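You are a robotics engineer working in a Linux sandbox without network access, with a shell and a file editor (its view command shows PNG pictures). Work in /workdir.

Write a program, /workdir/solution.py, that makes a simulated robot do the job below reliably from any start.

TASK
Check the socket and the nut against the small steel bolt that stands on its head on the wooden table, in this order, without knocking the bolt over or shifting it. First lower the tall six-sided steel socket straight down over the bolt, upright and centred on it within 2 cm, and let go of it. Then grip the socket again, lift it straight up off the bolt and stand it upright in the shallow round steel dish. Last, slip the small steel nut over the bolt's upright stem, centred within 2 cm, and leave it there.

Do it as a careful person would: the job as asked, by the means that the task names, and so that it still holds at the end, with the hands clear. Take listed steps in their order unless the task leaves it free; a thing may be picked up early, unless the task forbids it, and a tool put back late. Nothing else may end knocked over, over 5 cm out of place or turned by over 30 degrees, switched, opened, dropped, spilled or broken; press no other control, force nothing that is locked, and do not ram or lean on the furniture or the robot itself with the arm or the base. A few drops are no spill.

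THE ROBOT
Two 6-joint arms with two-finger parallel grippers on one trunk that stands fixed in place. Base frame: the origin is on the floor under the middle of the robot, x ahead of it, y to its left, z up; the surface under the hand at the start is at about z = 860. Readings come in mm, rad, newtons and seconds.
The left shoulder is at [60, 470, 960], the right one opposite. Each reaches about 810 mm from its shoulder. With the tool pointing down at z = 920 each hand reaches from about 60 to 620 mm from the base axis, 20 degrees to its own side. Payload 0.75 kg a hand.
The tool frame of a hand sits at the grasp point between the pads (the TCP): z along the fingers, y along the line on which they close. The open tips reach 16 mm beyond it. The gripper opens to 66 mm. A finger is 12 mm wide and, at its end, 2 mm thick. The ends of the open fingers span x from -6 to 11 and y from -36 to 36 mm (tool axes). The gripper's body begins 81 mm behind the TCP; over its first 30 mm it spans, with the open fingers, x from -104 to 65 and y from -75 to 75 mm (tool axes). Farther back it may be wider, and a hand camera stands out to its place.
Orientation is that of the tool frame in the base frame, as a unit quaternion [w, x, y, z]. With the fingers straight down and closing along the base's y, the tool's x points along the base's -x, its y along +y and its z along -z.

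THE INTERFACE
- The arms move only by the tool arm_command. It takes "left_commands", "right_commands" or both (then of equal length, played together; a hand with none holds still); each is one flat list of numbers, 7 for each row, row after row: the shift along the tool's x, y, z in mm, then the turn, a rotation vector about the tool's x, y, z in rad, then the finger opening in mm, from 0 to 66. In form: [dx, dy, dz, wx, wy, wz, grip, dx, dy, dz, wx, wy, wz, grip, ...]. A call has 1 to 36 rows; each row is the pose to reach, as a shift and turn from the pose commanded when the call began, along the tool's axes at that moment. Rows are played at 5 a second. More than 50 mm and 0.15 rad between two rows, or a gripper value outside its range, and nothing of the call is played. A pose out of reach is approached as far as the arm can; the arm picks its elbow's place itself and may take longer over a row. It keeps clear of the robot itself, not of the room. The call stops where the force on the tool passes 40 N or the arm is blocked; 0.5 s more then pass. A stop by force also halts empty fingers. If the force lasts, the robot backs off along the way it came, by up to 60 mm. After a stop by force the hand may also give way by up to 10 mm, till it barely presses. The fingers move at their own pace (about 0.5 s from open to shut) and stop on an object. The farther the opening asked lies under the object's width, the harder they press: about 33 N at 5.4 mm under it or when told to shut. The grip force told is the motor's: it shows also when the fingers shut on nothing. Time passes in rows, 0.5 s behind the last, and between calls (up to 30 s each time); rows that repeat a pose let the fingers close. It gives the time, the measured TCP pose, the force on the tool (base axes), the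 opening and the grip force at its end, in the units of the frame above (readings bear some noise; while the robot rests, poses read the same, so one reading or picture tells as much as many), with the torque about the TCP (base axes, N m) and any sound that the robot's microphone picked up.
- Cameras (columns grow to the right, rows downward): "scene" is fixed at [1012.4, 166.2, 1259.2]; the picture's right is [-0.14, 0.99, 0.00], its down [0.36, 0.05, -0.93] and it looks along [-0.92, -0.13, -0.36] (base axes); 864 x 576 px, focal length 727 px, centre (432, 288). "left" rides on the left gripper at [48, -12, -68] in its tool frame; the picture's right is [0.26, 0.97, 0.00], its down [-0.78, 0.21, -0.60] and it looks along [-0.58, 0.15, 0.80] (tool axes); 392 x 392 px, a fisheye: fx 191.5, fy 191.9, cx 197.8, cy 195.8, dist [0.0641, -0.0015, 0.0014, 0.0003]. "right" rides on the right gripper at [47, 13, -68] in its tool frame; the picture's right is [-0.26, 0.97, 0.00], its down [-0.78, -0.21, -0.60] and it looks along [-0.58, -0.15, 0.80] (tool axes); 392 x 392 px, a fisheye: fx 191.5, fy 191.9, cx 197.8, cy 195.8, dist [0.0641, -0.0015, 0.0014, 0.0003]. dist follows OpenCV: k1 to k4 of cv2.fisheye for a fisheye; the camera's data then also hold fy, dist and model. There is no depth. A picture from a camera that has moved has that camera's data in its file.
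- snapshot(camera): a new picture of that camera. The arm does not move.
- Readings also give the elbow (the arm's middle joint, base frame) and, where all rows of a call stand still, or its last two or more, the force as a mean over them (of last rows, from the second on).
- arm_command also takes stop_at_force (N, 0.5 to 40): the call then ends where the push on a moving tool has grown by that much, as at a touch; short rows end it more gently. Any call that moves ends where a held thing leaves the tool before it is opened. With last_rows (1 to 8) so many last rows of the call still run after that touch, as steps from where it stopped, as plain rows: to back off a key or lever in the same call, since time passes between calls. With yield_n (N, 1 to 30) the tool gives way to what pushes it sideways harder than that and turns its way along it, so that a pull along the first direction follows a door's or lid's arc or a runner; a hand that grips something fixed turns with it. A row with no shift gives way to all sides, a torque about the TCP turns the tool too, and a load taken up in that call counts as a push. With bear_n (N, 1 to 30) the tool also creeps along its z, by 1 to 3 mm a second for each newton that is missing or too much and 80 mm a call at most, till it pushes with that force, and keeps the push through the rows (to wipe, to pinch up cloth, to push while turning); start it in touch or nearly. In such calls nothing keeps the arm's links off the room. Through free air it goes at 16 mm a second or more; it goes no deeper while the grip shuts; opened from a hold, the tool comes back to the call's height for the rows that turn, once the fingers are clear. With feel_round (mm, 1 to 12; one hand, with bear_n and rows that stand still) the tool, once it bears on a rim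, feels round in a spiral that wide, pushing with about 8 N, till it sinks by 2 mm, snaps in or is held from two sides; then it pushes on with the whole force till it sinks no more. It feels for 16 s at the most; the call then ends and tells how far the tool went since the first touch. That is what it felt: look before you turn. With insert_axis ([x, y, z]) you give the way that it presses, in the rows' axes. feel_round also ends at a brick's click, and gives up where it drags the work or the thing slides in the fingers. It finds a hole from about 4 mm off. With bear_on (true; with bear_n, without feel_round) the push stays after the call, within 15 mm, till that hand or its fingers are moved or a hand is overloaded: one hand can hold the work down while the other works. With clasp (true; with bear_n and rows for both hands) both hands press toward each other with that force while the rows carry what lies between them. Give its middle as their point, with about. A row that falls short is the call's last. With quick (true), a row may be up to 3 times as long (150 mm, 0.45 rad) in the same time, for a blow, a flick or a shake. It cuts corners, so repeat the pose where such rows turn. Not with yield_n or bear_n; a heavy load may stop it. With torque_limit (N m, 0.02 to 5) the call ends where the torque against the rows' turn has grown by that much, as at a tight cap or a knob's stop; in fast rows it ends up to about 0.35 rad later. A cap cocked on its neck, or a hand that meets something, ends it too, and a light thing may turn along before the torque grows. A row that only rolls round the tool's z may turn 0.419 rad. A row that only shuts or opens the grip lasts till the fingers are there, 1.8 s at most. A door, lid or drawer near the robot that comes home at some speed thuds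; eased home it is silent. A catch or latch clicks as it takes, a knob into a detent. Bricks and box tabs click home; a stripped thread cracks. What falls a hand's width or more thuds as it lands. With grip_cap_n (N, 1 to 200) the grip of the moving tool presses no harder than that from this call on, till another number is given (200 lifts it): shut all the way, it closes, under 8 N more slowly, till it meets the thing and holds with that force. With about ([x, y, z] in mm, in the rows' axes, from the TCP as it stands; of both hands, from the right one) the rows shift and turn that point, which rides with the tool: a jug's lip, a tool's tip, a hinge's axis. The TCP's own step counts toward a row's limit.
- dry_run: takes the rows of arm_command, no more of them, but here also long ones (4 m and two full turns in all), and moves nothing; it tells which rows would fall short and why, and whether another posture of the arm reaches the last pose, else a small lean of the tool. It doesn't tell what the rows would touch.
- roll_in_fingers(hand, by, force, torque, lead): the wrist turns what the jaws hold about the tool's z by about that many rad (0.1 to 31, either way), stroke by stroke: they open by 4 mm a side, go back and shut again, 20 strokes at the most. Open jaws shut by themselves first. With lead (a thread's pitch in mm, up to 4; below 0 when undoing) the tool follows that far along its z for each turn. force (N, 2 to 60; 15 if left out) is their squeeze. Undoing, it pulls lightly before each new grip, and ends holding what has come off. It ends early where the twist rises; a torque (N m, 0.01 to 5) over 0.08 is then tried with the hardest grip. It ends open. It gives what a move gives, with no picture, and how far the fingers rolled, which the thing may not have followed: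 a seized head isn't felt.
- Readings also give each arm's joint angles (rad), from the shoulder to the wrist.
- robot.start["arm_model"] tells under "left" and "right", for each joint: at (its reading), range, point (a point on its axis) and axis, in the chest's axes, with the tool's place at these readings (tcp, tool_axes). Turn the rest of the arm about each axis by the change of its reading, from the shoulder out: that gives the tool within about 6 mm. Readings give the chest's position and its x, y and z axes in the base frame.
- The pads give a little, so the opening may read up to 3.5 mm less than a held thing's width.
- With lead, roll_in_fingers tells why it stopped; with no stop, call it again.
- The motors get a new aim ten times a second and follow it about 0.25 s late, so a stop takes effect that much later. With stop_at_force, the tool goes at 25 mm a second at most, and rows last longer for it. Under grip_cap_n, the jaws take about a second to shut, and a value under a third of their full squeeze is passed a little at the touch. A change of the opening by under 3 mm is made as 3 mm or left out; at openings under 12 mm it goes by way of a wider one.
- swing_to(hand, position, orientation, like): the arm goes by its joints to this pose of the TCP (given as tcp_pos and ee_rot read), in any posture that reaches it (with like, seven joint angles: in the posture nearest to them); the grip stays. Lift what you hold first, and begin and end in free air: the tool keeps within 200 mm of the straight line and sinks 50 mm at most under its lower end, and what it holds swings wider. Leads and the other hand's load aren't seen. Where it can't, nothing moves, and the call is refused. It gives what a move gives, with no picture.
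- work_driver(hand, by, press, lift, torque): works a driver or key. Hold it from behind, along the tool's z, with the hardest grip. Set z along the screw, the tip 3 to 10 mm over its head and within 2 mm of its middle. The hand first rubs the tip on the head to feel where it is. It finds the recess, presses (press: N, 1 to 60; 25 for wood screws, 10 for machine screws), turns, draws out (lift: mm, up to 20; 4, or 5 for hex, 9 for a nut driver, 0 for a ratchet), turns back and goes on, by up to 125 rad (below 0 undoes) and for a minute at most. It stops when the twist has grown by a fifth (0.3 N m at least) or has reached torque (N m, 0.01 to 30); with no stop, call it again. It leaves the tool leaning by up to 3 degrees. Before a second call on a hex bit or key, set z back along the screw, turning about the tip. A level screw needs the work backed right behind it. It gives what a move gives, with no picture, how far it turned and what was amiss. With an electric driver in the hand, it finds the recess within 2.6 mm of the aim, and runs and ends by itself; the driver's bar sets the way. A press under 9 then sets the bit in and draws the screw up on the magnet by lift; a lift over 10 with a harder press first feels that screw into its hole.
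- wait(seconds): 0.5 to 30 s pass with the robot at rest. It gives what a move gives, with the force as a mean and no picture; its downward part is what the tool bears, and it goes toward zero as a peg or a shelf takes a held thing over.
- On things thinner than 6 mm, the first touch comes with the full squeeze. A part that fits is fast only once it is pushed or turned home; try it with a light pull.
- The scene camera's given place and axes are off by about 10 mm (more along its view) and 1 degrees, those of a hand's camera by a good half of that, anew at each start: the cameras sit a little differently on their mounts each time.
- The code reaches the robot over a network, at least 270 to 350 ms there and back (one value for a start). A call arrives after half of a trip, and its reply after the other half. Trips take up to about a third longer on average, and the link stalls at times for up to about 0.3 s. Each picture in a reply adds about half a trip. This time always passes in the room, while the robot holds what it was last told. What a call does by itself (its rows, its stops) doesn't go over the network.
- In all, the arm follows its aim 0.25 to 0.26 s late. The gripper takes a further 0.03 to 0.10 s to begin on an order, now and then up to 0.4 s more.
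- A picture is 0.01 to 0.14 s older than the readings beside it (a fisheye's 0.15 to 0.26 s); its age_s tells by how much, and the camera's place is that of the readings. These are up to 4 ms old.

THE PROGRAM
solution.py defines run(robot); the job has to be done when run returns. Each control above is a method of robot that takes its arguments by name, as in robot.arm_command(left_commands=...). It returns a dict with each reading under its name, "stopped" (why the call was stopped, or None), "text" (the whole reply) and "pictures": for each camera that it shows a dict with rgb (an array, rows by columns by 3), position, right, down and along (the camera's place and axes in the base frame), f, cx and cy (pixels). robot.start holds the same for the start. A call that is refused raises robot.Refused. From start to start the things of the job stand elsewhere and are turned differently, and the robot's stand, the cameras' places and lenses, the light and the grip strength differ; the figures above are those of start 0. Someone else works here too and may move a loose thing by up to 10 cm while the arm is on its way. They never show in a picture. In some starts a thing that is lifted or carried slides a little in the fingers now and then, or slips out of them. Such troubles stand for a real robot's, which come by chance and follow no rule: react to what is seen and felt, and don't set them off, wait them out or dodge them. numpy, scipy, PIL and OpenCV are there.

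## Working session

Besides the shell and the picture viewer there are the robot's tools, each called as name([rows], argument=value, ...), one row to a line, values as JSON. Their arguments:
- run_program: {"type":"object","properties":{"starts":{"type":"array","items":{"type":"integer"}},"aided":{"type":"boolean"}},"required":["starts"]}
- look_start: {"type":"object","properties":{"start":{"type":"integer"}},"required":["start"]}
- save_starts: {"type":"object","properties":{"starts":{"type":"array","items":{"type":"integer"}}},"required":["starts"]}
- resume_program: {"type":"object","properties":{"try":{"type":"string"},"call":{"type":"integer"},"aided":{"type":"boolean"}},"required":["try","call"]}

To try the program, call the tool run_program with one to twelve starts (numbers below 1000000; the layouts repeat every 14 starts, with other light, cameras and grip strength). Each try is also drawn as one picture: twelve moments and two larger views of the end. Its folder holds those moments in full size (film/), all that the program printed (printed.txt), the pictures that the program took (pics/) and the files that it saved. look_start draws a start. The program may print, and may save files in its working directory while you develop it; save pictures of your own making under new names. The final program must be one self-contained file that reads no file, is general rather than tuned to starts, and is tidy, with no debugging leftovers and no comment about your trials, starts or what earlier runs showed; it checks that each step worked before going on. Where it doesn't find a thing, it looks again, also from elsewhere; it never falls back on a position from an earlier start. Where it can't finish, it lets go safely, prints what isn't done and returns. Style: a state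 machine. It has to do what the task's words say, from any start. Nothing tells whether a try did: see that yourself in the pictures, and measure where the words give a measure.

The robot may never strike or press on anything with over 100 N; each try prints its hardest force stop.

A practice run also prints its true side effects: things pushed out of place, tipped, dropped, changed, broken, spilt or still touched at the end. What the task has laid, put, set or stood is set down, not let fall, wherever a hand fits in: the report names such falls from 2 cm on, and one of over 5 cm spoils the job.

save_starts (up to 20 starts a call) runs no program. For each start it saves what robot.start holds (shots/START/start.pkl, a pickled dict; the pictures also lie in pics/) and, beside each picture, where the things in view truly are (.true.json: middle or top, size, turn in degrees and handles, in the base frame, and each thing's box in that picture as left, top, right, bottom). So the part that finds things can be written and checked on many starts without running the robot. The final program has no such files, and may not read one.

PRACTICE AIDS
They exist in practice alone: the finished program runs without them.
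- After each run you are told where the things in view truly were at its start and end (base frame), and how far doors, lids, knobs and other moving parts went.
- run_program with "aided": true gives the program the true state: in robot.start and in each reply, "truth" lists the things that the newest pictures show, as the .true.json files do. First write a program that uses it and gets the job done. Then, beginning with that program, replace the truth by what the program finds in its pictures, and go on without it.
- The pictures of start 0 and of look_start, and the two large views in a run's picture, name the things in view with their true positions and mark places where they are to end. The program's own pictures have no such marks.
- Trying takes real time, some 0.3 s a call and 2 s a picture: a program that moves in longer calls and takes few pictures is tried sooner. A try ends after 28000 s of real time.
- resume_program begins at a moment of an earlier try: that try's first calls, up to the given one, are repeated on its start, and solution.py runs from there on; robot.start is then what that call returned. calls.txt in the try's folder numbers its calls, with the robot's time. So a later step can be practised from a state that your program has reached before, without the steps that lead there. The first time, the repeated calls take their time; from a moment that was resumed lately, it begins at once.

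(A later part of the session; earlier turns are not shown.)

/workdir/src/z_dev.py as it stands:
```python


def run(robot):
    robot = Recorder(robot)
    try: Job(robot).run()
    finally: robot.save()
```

```bash
cd /workdir && wc src/* && cat build.sh
```

```text
  165   670  5945 src/a_geom.py
   81   613  4443 src/a_gfit.py
  341  2103 17768 src/b_survey.py
  258  1572 12391 src/c_things.py
  121   622  5118 src/d_arm.py
  365  2287 19495 src/e_hand.py
  190   836  8058 src/f_job.py
   27   107  1273 src/rec.py
    6     9    98 src/z_dev.py
 1554  8819 74589 total
# sh build.sh -> dev build (logs); sh build.sh final -> clean build
if [ "$1" = final ]; then cat src/0_head.py src/a_geom.py src/a_gfit.py src/b_survey.py src/c_*.py src/d_arm.py src/e_hand.py src/f_job.py | grep -vE '^ *note(_state)?\(' > solution.py
else cat src/a_geom.py src/a_gfit.py src/b_survey.py src/c_*.py src/d_arm.py src/rec.py src/e_hand.py src/f_job.py src/z_dev.py > solution.py; fi
python -c "import ast;ast.parse(open('solution.py').read())"
```

```bash
cd /workdir && cat src/d_arm.py src/e_hand.py
```

```text
# ---------------------------------------------------------------- moving one arm

class Trouble(Exception):
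    """A step did not work."""


class Slipped(Trouble):
    """The held thing has left the fingers."""


class Lost(Trouble):
    """A thing is not seen where it should be."""

    def __init__(self, shape):
        super().__init__(f"the {shape.name} is not seen where it was expected")
        self.shape = shape


class OutOfReach(Trouble):
    """This arm cannot do it."""


class Arm:
    """Moves one hand to true poses over the table.

    Friction makes each joint rest up to `play` short of its aim, about a mean `lag`.
    Both are tracked from the readings and put onto the aims beforehand."""

    PLAY = np.array([2.3, 19.0, 7.0, 1.5, 1.8, 2.3]) / 1000
    LAG = np.array([0.0, -11.0, 2.0, 0.0, -3.0, 0.0]) / 1000
    NOISE = np.array([2.5, 4.0, 5.0, 3.0, 4.0, 3.0]) / 1000          # of the motors' aims, anew at each move

    def __init__(self, robot, hand):
        self.robot, self.hand = robot, hand
        self.kin = Kinematics(robot.start, hand)
        self.survey = Survey(self.kin, robot.start["pictures"][hand])
        self.read(robot.start)
        self.aim, self.grip = self.q.copy(), 66.0
        self.friction = np.column_stack([self.LAG, self.PLAY])
        self.doubt = np.array([np.diag([0.003, play / 4]) ** 2 for play in self.PLAY])

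    def read(self, reply):
        w, x, y, z = reply[self.hand + "_ee_rot"]
        tool = Pose(reply[self.hand + "_tcp_pos"], Rotation.from_quat([x, y, z, w]).as_matrix())
        self.q = self.kin.fuse(tool, np.array(reply[self.hand + "_joint angles"])[JOINTS], 0.0008)
        self.gap = reply[self.hand + "_finger_gap"]

    def tool(self):
        return self.survey.tool(self.q)

    def angles_for(self, goal, near=None):
        return self.kin.solve(goal, self.q if near is None else near, self.survey.tool)

    def play(self, rows):
        try:
            reply = self.robot.arm_command(**{self.hand + "_commands": [float(v) for v in rows]})
        except self.robot.Refused as refusal:
            raise OutOfReach(f"a move of the {self.hand} arm was refused: {refusal}")
        self.read(reply)
        if reply["stopped"]:
            self.aim = self.q.copy()
            kind = Slipped if "left the tool" in reply["stopped"] else Trouble
            raise kind(f"the {self.hand} arm {reply['stopped']}")

    def send(self, aims):
        """Plays rows that take the motors' aims through these joint angles."""
        start = self.kin.pose(self.aim).inverse()
        rows = []
        for aim in aims:
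            step = start * self.kin.pose(aim)
            rows += [*step.p, *turn_vector(step.R), self.grip]
        self.play(rows)
        self.aim = aims[-1]

    def follow(self, path, rest=True, free=True):
        """Takes the joints along the path. In free air it learns their friction from where they end."""
        lag, play = self.friction.T
        before, aims = self.q, []
        for last, q in zip([before] + path, path):
            side = np.clip((q - last) / (0.08 * play), -1, 1)
            aims.append(q + lag + side * play)
        push = aims[-1]
        self.send(aims + [push] * 2 + [path[-1] + lag] * rest)
        moved = self.q - before
        self.doubt[:, 0, 0] += 0.0004 ** 2 + (0.005 * np.linalg.norm(moved)) ** 2
        for j in np.flatnonzero(free & (abs(side) == 1)):
            row = np.array([1.0, side[j]])
            surprise = push[j] - self.q[j] - row @ self.friction[j]
            if surprise * side[j] > 0 or abs(moved[j]) > 0.15 * play[j]:
                gain = self.doubt[j] @ row / (row @ self.doubt[j] @ row + self.NOISE[j] ** 2)
                self.friction[j] += gain * surprise
                self.doubt[j] -= np.outer(gain, row @ self.doubt[j])
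        self.friction[:, 1] = np.clip(self.friction[:, 1], self.PLAY / 3, self.PLAY * 2)

    def travel(self, goal, pace=30.0):
        """Goes to the goal in a straight line, `pace` mm a row, easing in and out."""
        start = self.tool()
        way = goal - start
        count = int(1.5 * max(np.linalg.norm(way[:3]) / pace, np.linalg.norm(way[3:]) / 0.1)) + 1
        path, q = [], self.q
        for share in np.arange(1, count + 1) / count:
            q = self.angles_for(start + way * share * share * (3 - 2 * share), q)
            if q is None:
                raise OutOfReach(f"the {self.hand} hand cannot reach {goal.p.round()}")
            path.append(q)
        for first in range(0, count, 32):
            self.follow(path[first:first + 32])

    def nudge(self, step, free=True):
        """Turns some joints a little, while friction holds the others."""
        self.follow([self.q + step * min(1.0, 0.03 / (abs(step).max() + 1e-9))], False, free)

    def set_fingers(self, *openings):
        """Takes the fingers through these openings with the arm at rest."""
        self.grip = openings[-1]
        self.play([v for opening in openings for v in (0, 0, 0, 0, 0, 0, opening)])

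    def snapshot(self):
        return self.robot.snapshot(camera=self.hand)["pictures"][self.hand]


# ---------------------------------------------------------------- looking, gripping and setting down

def slab(x, y, z):
    return lattice(np.linspace(-x[0], x[1], 2 + int(sum(x) / 20)), np.linspace(-y, y, 3 + int(y / 10)), [z])


# The undersides of the finger roots, their rail, the camera and the motor housing, in the tool's axes.
HULL = np.vstack([slab((25, 28), 50, -45), slab((20, 20), 75, -81), slab((-42, 66), 26, -64), slab((104, -50), 28, -105)])
SHOULDER, SIDEWAYS = np.array([0, 1, 0, 0, 0, 0]), np.array([1, 0, 0, 0, 1, 0])       # which joints are to move
OPEN = 50.0
LIKELY, SURE = 0.6, 0.67          # evidence that a thing is there


def first(items):
    return items[0]


def hull(opening):
    return np.vstack([HULL, slab((6, 11), opening / 2 + 3, 14), slab((14, 18), opening / 2 + 17, -20)])


def flats(pose):
    """The six azimuths that are square to the sides of a six-sided thing."""
    return heading(pose.R[:, 0]) + np.arange(6) * np.pi / 3


class Hand(Arm):
    """An arm with its camera, what it knows of the table, and the thing it holds."""

    def __init__(self, robot, hand, places):
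        super().__init__(robot, hand)
        self.side = np.sign(self.kin.shoulder[1])
        self.places, self.ground = places, Ground()
        self.load = self.held = self.gripped = None          # the thing, its pose in the hand now and at first

    def play(self, rows):
        super().play(rows)
        if self.load and self.gap < self.load.width - 5:
            raise Slipped(f"the {self.load.name} has left the fingers")

    # ------------------------------------------------------------ getting about

    def outward(self, place):
        return heading(place - self.kin.shoulder)

    def reaches(self, pose, bend=1.0):
        """Whether the arm takes this pose with its elbow well bent and its wrist clear of a lock."""
        facing_it = np.array([-self.side * self.outward(pose.p), 0.5, 1.5, 0.0, 0.9, 0.0])
        q = self.kin.solve(pose + (self.kin.pose(self.q) - self.tool()), facing_it)
        return q is not None and q[2] > bend and q[4] > 0.25 and abs(q[5]) < 2.6

    def leaning(self, place, azimuth):
        """The most upright pose in which the tool reaches the place."""
        for lean in np.arange(0.15, 1.0, 0.04):
            pose = Pose(place, pointing(azimuth, lean))
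            if self.reaches(pose):
                return pose
        raise OutOfReach(f"the {self.hand} hand cannot reach {place.round()}")

    def clearance(self, heights, pose, parts):
        points = pose.outer(parts)
        return points[:, 2] - self.ground.under(heights, points)

    def safe_level(self, heights, pose):
        """How low the tool may be, over this place, with the hand and its load clear of everything."""
        parts, margin = hull(self.gap), 12.0
        if self.load:
            parts, margin = np.vstack([parts, self.held.outer(ring(self.load.radius, 0.0, 8))]), self.load.margin
        return min(pose.p[2] + margin - self.clearance(heights, pose, parts).min(), TABLE_Z + 200)

    def move_over(self, goal):
        """Goes to the goal over whatever stands on the way. A load is carried no higher than it needs to be."""
        start, heights = self.tool(), self.ground.heights(self.places)
        way, far = goal - start, across(goal.p, start.p) > 80
        count = int(across(goal.p, start.p) / 10 + np.linalg.norm(way[3:]) / 0.15) + 2
        poses = [start + way * share for share in np.linspace(0, 1, count)]
        levels = maximum_filter1d([self.safe_level(heights, pose) for pose in poses], 3)
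        if self.load and far:
            levels = levels.min() + np.ceil((levels - levels.min() - 2) / 8) * 8
            steps = np.flatnonzero(np.diff(levels))
            corners = [(0, levels[0])] + [(i + (levels[i] > levels[i + 1]), levels[i + k]) for i in steps for k in (0, 1)]
            corners.append((-1, levels[-1]))
        else:
            level = levels.max() if far else min(levels.max(), max(start.p[2], goal.p[2]))
            corners = [(i, level) for i in (0, -1) if level > poses[i].p[2]]
        note("move over", start.p, goal.p, [(int(i), round(z - 860)) for i, z in corners])
        for i, level in corners:
            corner = poses[i] + UP * (level - poses[i].p[2])
            if min(np.linalg.norm(corner.p - end.p) for end in (self.tool(), goal)) > 4:
                self.travel(corner, 12.0 if self.load else 30.0)
        self.travel(goal, 12.0 if self.load else 30.0)

    def parked(self):
        return Pose([200.0, 330 * self.side, TABLE_Z + 270], pointing(-0.8 * self.side, 0.2))

    def steps_to(self, point, place):
        """The turns of waist, shoulder and wrist that take a point of the tool to the place, and their effects."""
        J = self.kin.jacobian(self.survey.true_angles(self.q), point)[:3]
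        step = np.zeros(6)
        step[[0, 1, 4]] = np.linalg.solve(J[:, [0, 1, 4]], place - self.tool().outer(point))
        return step, J * step

    def lower(self, goal, point, within):
        """Brings a point of the tool straight down to the goal. Tells how far above it the point came to rest."""
        stalls, height = 0, self.tool().outer(point)[2] - goal[2]
        for _ in range(30):
            if height < within or stalls == 3:
                break
            drop = min(6.0, max(0.7 * height, 1.5)) + 1.5 * stalls
            self.nudge(self.steps_to(point, goal + UP * (height - drop))[0], free=stalls == 0)
            before, height = height, self.tool().outer(point)[2] - goal[2]
            stalls = stalls + 1 if height > before - 0.4 else 0
            note("lower", self.tool().outer(point) - goal, drop)
        return height

    def rise(self, by):
        """Goes straight up, the first part without stirring the elbow."""
        start = self.tool()
        self.nudge(self.steps_to(PAD, start.outer(PAD) + UP * min(by, 12.0))[0])
        if self.tool().p[2] < start.p[2] + by - 3:
            self.travel(start + UP * by, 8.0 if self.load else 15.0)
        note("rise", self.tool().outer(PAD) - start.outer(PAD))

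    # ------------------------------------------------------------ looking

    def look(self, resting=False):
        """Takes and locates a picture, and checks in it how the held thing sits."""
        bodies = [pose.outer(shape.body()) for shape, pose in self.places.items()]
        if self.load:
            bodies.append(self.carried().outer(self.load.body()))
        view = self.survey.add(self.snapshot(), self.q, self.gap, bodies)
        if self.load:
            self.held = measure_held(self.load, view, self.tool(), self.held, resting)
            view.cover(view.free, self.carried().outer(self.load.body()), 2)
        self.ground.add(view)
        note("look", view.pose.p, view.located)
        return view

    def survey_table(self, again):
        """Looks over this arm's side of the table from above, from other places each time again."""
        views = [self.look()] if across(self.tool().p, self.parked().p) < 50 else []
        for x, y, height in ((290, 200, 230), (290, 110, 210), (310, 10, 210), (420, 30, 210), (440, 150, 210)):
            place = np.array([x + 35 * again, (y - 20 * again) * self.side, TABLE_Z + height])
            self.travel(self.leaning(place, self.outward(place) + (0.5 - 0.45 * again) * self.side))
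            views.append(self.look())
        return views

    def confirm(self, shape, views, form=None):
        """Measures a thing anew at its known place, where the latest of the views must show it."""
        place, form = self.places[shape].p, form or shape
        pose, met = measure(form, views, place, 3.0)
        latest = measure(form, views[-1:], pose.p, 0.0)[1] if views[1:] else met
        note("confirm", form.name, len(views), pose.p, pose.p - place, met, latest)
        if min(met, latest + 0.1) < 0.5:
            raise Lost(shape)
        self.places[shape] = pose
        return pose

    def candidates(self, form, views, middle, reach):
        """Clues and places for a thing, best first. Other steel glints as the bolt does, so its places are left out."""
        others = [(other, pose) for other, pose in self.places.items() if form is BOLT and other is not BOLT]
        return [(clue, place) for clue, place in likely_places(form, views, middle, reach)
                if all(across(place, pose.p) > other.radius + 8 for other, pose in others)]

    def spot(self, shape, views, near):
        """Searches as far about `near` as a thing may have been moved. Gives the evidence, its form and its pose."""
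        found = [(0.0, shape, standing(near, 0.0))]
        for form in (shape, FALLEN) if shape is SOCKET else (shape,):
            for clue, place in self.candidates(form, views, near, 130.0)[:3] if max(found, key=first)[0] < SURE else []:
                in_dish = DISH in self.places and form is not DISH and across(place, self.places[DISH].p) < DISH.radius
                pose, met = measure(form, views, place + UP * DISH.floor * in_dish, 4.5)
                found.append(((2 * met + min(clue, 1.0)) / 3, form, pose))
        if shape is NUT and BOLT in self.places and across(near, self.places[BOLT].p) < 30:
            pose, met = measure(SEATED, views, self.places[BOLT].p + UP * BOLT.head, 3.0)
            found.append((met * (met > measure(BOLT, views, self.places[BOLT].p, 3.0)[1] + 0.1), SEATED, pose))
        best = max(found, key=first)
        note("spot", best[1].name, best[2].p, best[2].p - near, np.array([f[0] for f in found[1:]]), np.array([across(f[2].p, best[2].p) for f in found[1:]]).round())
        return best

    def look_about(self, place, height):
        """Two views of a place, from either side, with the empty hand."""
        azimuth, views = self.outward(place), []
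        for aside in (25.0, -25.0):
            pose = self.leaning(standing(place, azimuth).outer(np.array([-10.0, aside, height])), azimuth)
            lift = max(self.safe_level(self.ground.heights(self.places), pose) - pose.p[2], 0.0)
            self.move_over(self.leaning(pose.p + UP * lift, azimuth))
            views.append(self.look())
        return views

    def inspect(self, shape):
        """Finds a thing near its last known place, with a second and closer look in case of doubt. Gives its form."""
        for height in (100.0, 70.0):
            near = self.places[shape].p
            evidence, form, pose = self.spot(shape, self.look_about(near, shape.height / 2 + height), near)
            if evidence > LIKELY - 0.1:
                self.places[shape] = pose
            if evidence > SURE and across(pose.p, near) < 40:
                break
        if evidence < LIKELY:
            del self.places[shape]
            raise Lost(shape)
        self.ground.clear(form, pose)
        return form

    # ------------------------------------------------------------ choosing how to hold a thing

    def any_turn(self, place):
        return self.outward(place) + np.arange(-1.5, 1.6, 0.25)

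    def heights_without(self, *shapes):
        return self.ground.heights({shape: pose for shape, pose in self.places.items() if shape not in shapes})

    def best_turn(self, place, held, azimuths, heights, bend=1.0):
        """The cost and the best of the azimuths for holding a thing at the place; None where none is in reach."""
        options, parts = [], hull(OPEN)
        for azimuth in azimuths:
            aside = wrap(azimuth - self.outward(place))
            pose = standing(place, azimuth) * held.inverse()
            if abs(aside) < 1.9:
                points = pose.outer(parts)
                tops = self.ground.under(heights, points) - TABLE_Z
                risk = np.clip(1.25 - (points[:, 2] - TABLE_Z) / (tops + 1), 0, 0.6) * (tops > 0)
                options.append((0.5 * risk.sum() + 0.2 * aside ** 2, azimuth, pose))
        for cost, azimuth, pose in sorted(options, key=lambda option: option[0]):
            if self.reaches(pose, bend) and self.reaches(pose + UP * 50, bend):
                return cost, azimuth
        return None

    def plan_grasp(self, shape, target, turns):
        """The azimuth and lean at which a thing is best taken, so that it can go on the target at one of the turns."""
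        pose, plans = self.places[shape], []
        here, there = self.heights_without(shape), self.heights_without(shape, target)
        for lean in np.arange(0.2, 0.95, 0.05):
            if plans and lean > min(plans)[0]:
                break
            put = self.best_turn(self.places[target].p, shape.grasp(lean), turns, there)
            take = put and self.best_turn(pose.p, shape.grasp(lean), flats(pose), here)
            if take:
                plans.append((lean + put[0] + take[0], take[1], lean))
        if not plans:
            raise OutOfReach(f"the {self.hand} hand cannot take the {shape.name} to the {target.name}")
        note("plan", shape.name, min(plans), wrap(min(plans)[1] - self.outward(pose.p)))
        return min(plans)[1:]

    # ------------------------------------------------------------ handling

    def pick(self, shape, azimuth, lean):
        """Grips a thing where it stands, looking at it again on the way down."""
        def goal():
            return standing(self.places[shape].p, azimuth) * shape.grasp(lean).inverse()
        self.grip = OPEN
        self.move_over(goal() + UP * (shape.height - shape.grip_height + 30))
        views = [self.look()]
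        azimuth += wrap(flats(self.confirm(shape, views))[0] - azimuth, np.pi / 3)
        self.travel(goal() + UP * 12, 8.0)
        views.append(self.look())
        self.confirm(shape, views)
        self.lower(goal().outer(PAD), PAD, 1.0)
        self.confirm(shape, views + [self.look()])
        note("at grasp", goal().inner(self.tool().p), self.tool().p - goal().p)
        self.set_fingers(*shape.width + np.array([14.0, 8.0, 3.0, -2.0]), 0.0, 0.0)
        if abs(self.gap - shape.width) > 2.5:
            raise Trouble(f"the fingers shut to {self.gap} mm and not on the {shape.name}")
        tool, pose = self.tool(), self.places.pop(shape)
        tilt = turn([0.0, np.pi - np.arctan2(-tool.R[2, 0], -tool.R[2, 2]), 0.0]).T
        middle = tool.inner(pose.p + UP * shape.grip_height) * [1, 0, 1]
        self.load, self.held = shape, Pose(middle - tilt[:, 2] * shape.grip_height, tilt)
        self.look(resting=True)
        self.gripped = self.held
        note("gripped", self.gap, self.held - shape.grasp(lean))

    def carried(self):
        return self.tool() * self.held

    def holding_at(self, foot, azimuth):
        return standing(foot, azimuth) * self.held.inverse()

    def look_holding(self):
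        """Takes a picture, and objects if the load has slid too far to go on with it."""
        view, moved = self.look(), self.held - self.gripped
        if np.linalg.norm(moved[:3]) > 0.02 * self.load.height ** 1.5 or np.linalg.norm(moved[3:]) > 0.15:
            raise Trouble(f"the {self.load.name} has slid in the fingers")
        return view

    def lift_clear(self):
        """Raises the load straight up till it is clear of whatever stands under it."""
        foot = self.carried().p
        under = [pose.p[2] + shape.height for shape, pose in self.places.items() if across(pose.p, foot) < shape.radius + 15]
        by = max(under + [TABLE_Z]) + self.load.margin - foot[2]
        if by > 2:
            self.rise(by)

    def bring_to(self, shape, turns):
        """Carries the load to just over a thing, and measures that from either side on the way.
        Gives the azimuth, one of the turns, and the views."""
        place, over = self.places[shape].p, UP * (shape.height + self.load.margin)
        best = self.best_turn(place, self.held, turns, self.heights_without(shape), 0.75)
        if not best:
            raise OutOfReach(f"the {self.hand} hand cannot reach the {shape.name}")
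        azimuth, views, width = best[1], [], self.load.width
        back = (self.carried().p - place) * [1, 1, 0]
        if np.linalg.norm(back) > shape.radius + 95:
            short = self.holding_at(place + unit(back) * (shape.radius + 65), azimuth)
            self.move_over(short + UP * (self.safe_level(self.ground.heights(self.places), short) - short.p[2]))
            self.look_holding()
        side = np.copysign(1.3, standing(place, azimuth).inner(self.carried().p)[1])
        for offset in ((0.2, side, 0), (0.2, -side, 0), (0.9, -0.4 * side, 0))[:2 + (self.load is NUT)]:
            self.move_over(self.holding_at(standing(place + over, azimuth).outer(width * np.array(offset)), azimuth))
            views.append(self.look_holding())
        self.confirm(shape, views)
        return azimuth, views

    def thread(self, entry, within, dips):
        """Lines the load's foot up over the entry and dips it by the shoulder alone, so that no other joint stirs.
        Where it meets the rim, it tries again a little to one side. Tells if it went in."""
        foot, tried, delays, short = self.held.p, 0, 0, 0
        for _ in range(10 * dips):
            aim = entry + within * min(tried // 2, 2) * np.array([np.cos(2.4 * tried), np.sin(2.4 * tried), 0.0])
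            step, effects = self.steps_to(foot, aim)
            height, off = self.tool().outer(foot)[2] - entry[2], effects[:2] * SIDEWAYS
            if height < -1.8:
                return True
            if tried == dips:
                break
            if height < 1.0:
                self.nudge(self.steps_to(foot, entry + UP * (2.5 + delays))[0] * SHOULDER)
                delays = delays + 1 if self.tool().outer(foot)[2] < entry[2] + 1 else 0
            elif height > 6.0 or np.linalg.norm(off.sum(1)) > within * (1 + delays / 4):
                sinking = self.steps_to(foot, entry + UP * 3)[0] * SHOULDER * (height > 6.0)
                self.nudge(step * (np.linalg.norm(off, axis=0) > within / 2) + sinking)
                delays += 1
            else:
                self.nudge(self.steps_to(foot, entry - UP * (3 + short))[0] * SHOULDER, free=False)
                short = min(short + 1, 4) if self.tool().outer(foot)[2] > entry[2] + 1 else short
                tried, delays = tried + 1, 0
                note("dip", (self.carried().inner(entry) * -1), np.degrees(wrap(flats(self.carried())[0] - flats(self.places[BOLT])[0], np.pi / 3)))
        return False

    def release(self):
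        shape = self.load
        self.places[shape] = self.carried()
        self.load = None
        self.set_fingers(*shape.width + np.array([-4.0, -1.0, 2.5, 6.0, 12.0, 20.0, 20.0]))
        self.rise(50)

    def put_aside(self):
        """Stands the load on the nearest open patch of the table."""
        self.look()
        self.lift_clear()
        heights = self.ground.heights(self.places)
        spot = self.ground.open_spot(heights, self.carried().p)
        azimuth = heading(self.carried().R[:, 0])
        azimuth = (self.best_turn(spot, self.held, [azimuth], heights, 0.75)
                   or self.best_turn(spot, self.held, self.any_turn(spot), heights, 0.6) or (0, azimuth))[1]
        self.move_over(self.holding_at(spot + UP * self.load.margin, azimuth))
        self.lower(spot, self.held.p, 0.5)
        self.release()

    def back_off(self):
        """Opens the empty fingers and takes them straight up, clear of the things of the job."""
        self.set_fingers(OPEN, OPEN)
        if self.tool().p[2] < TABLE_Z + 95:
            self.rise(TABLE_Z + 105 - self.tool().p[2])
```

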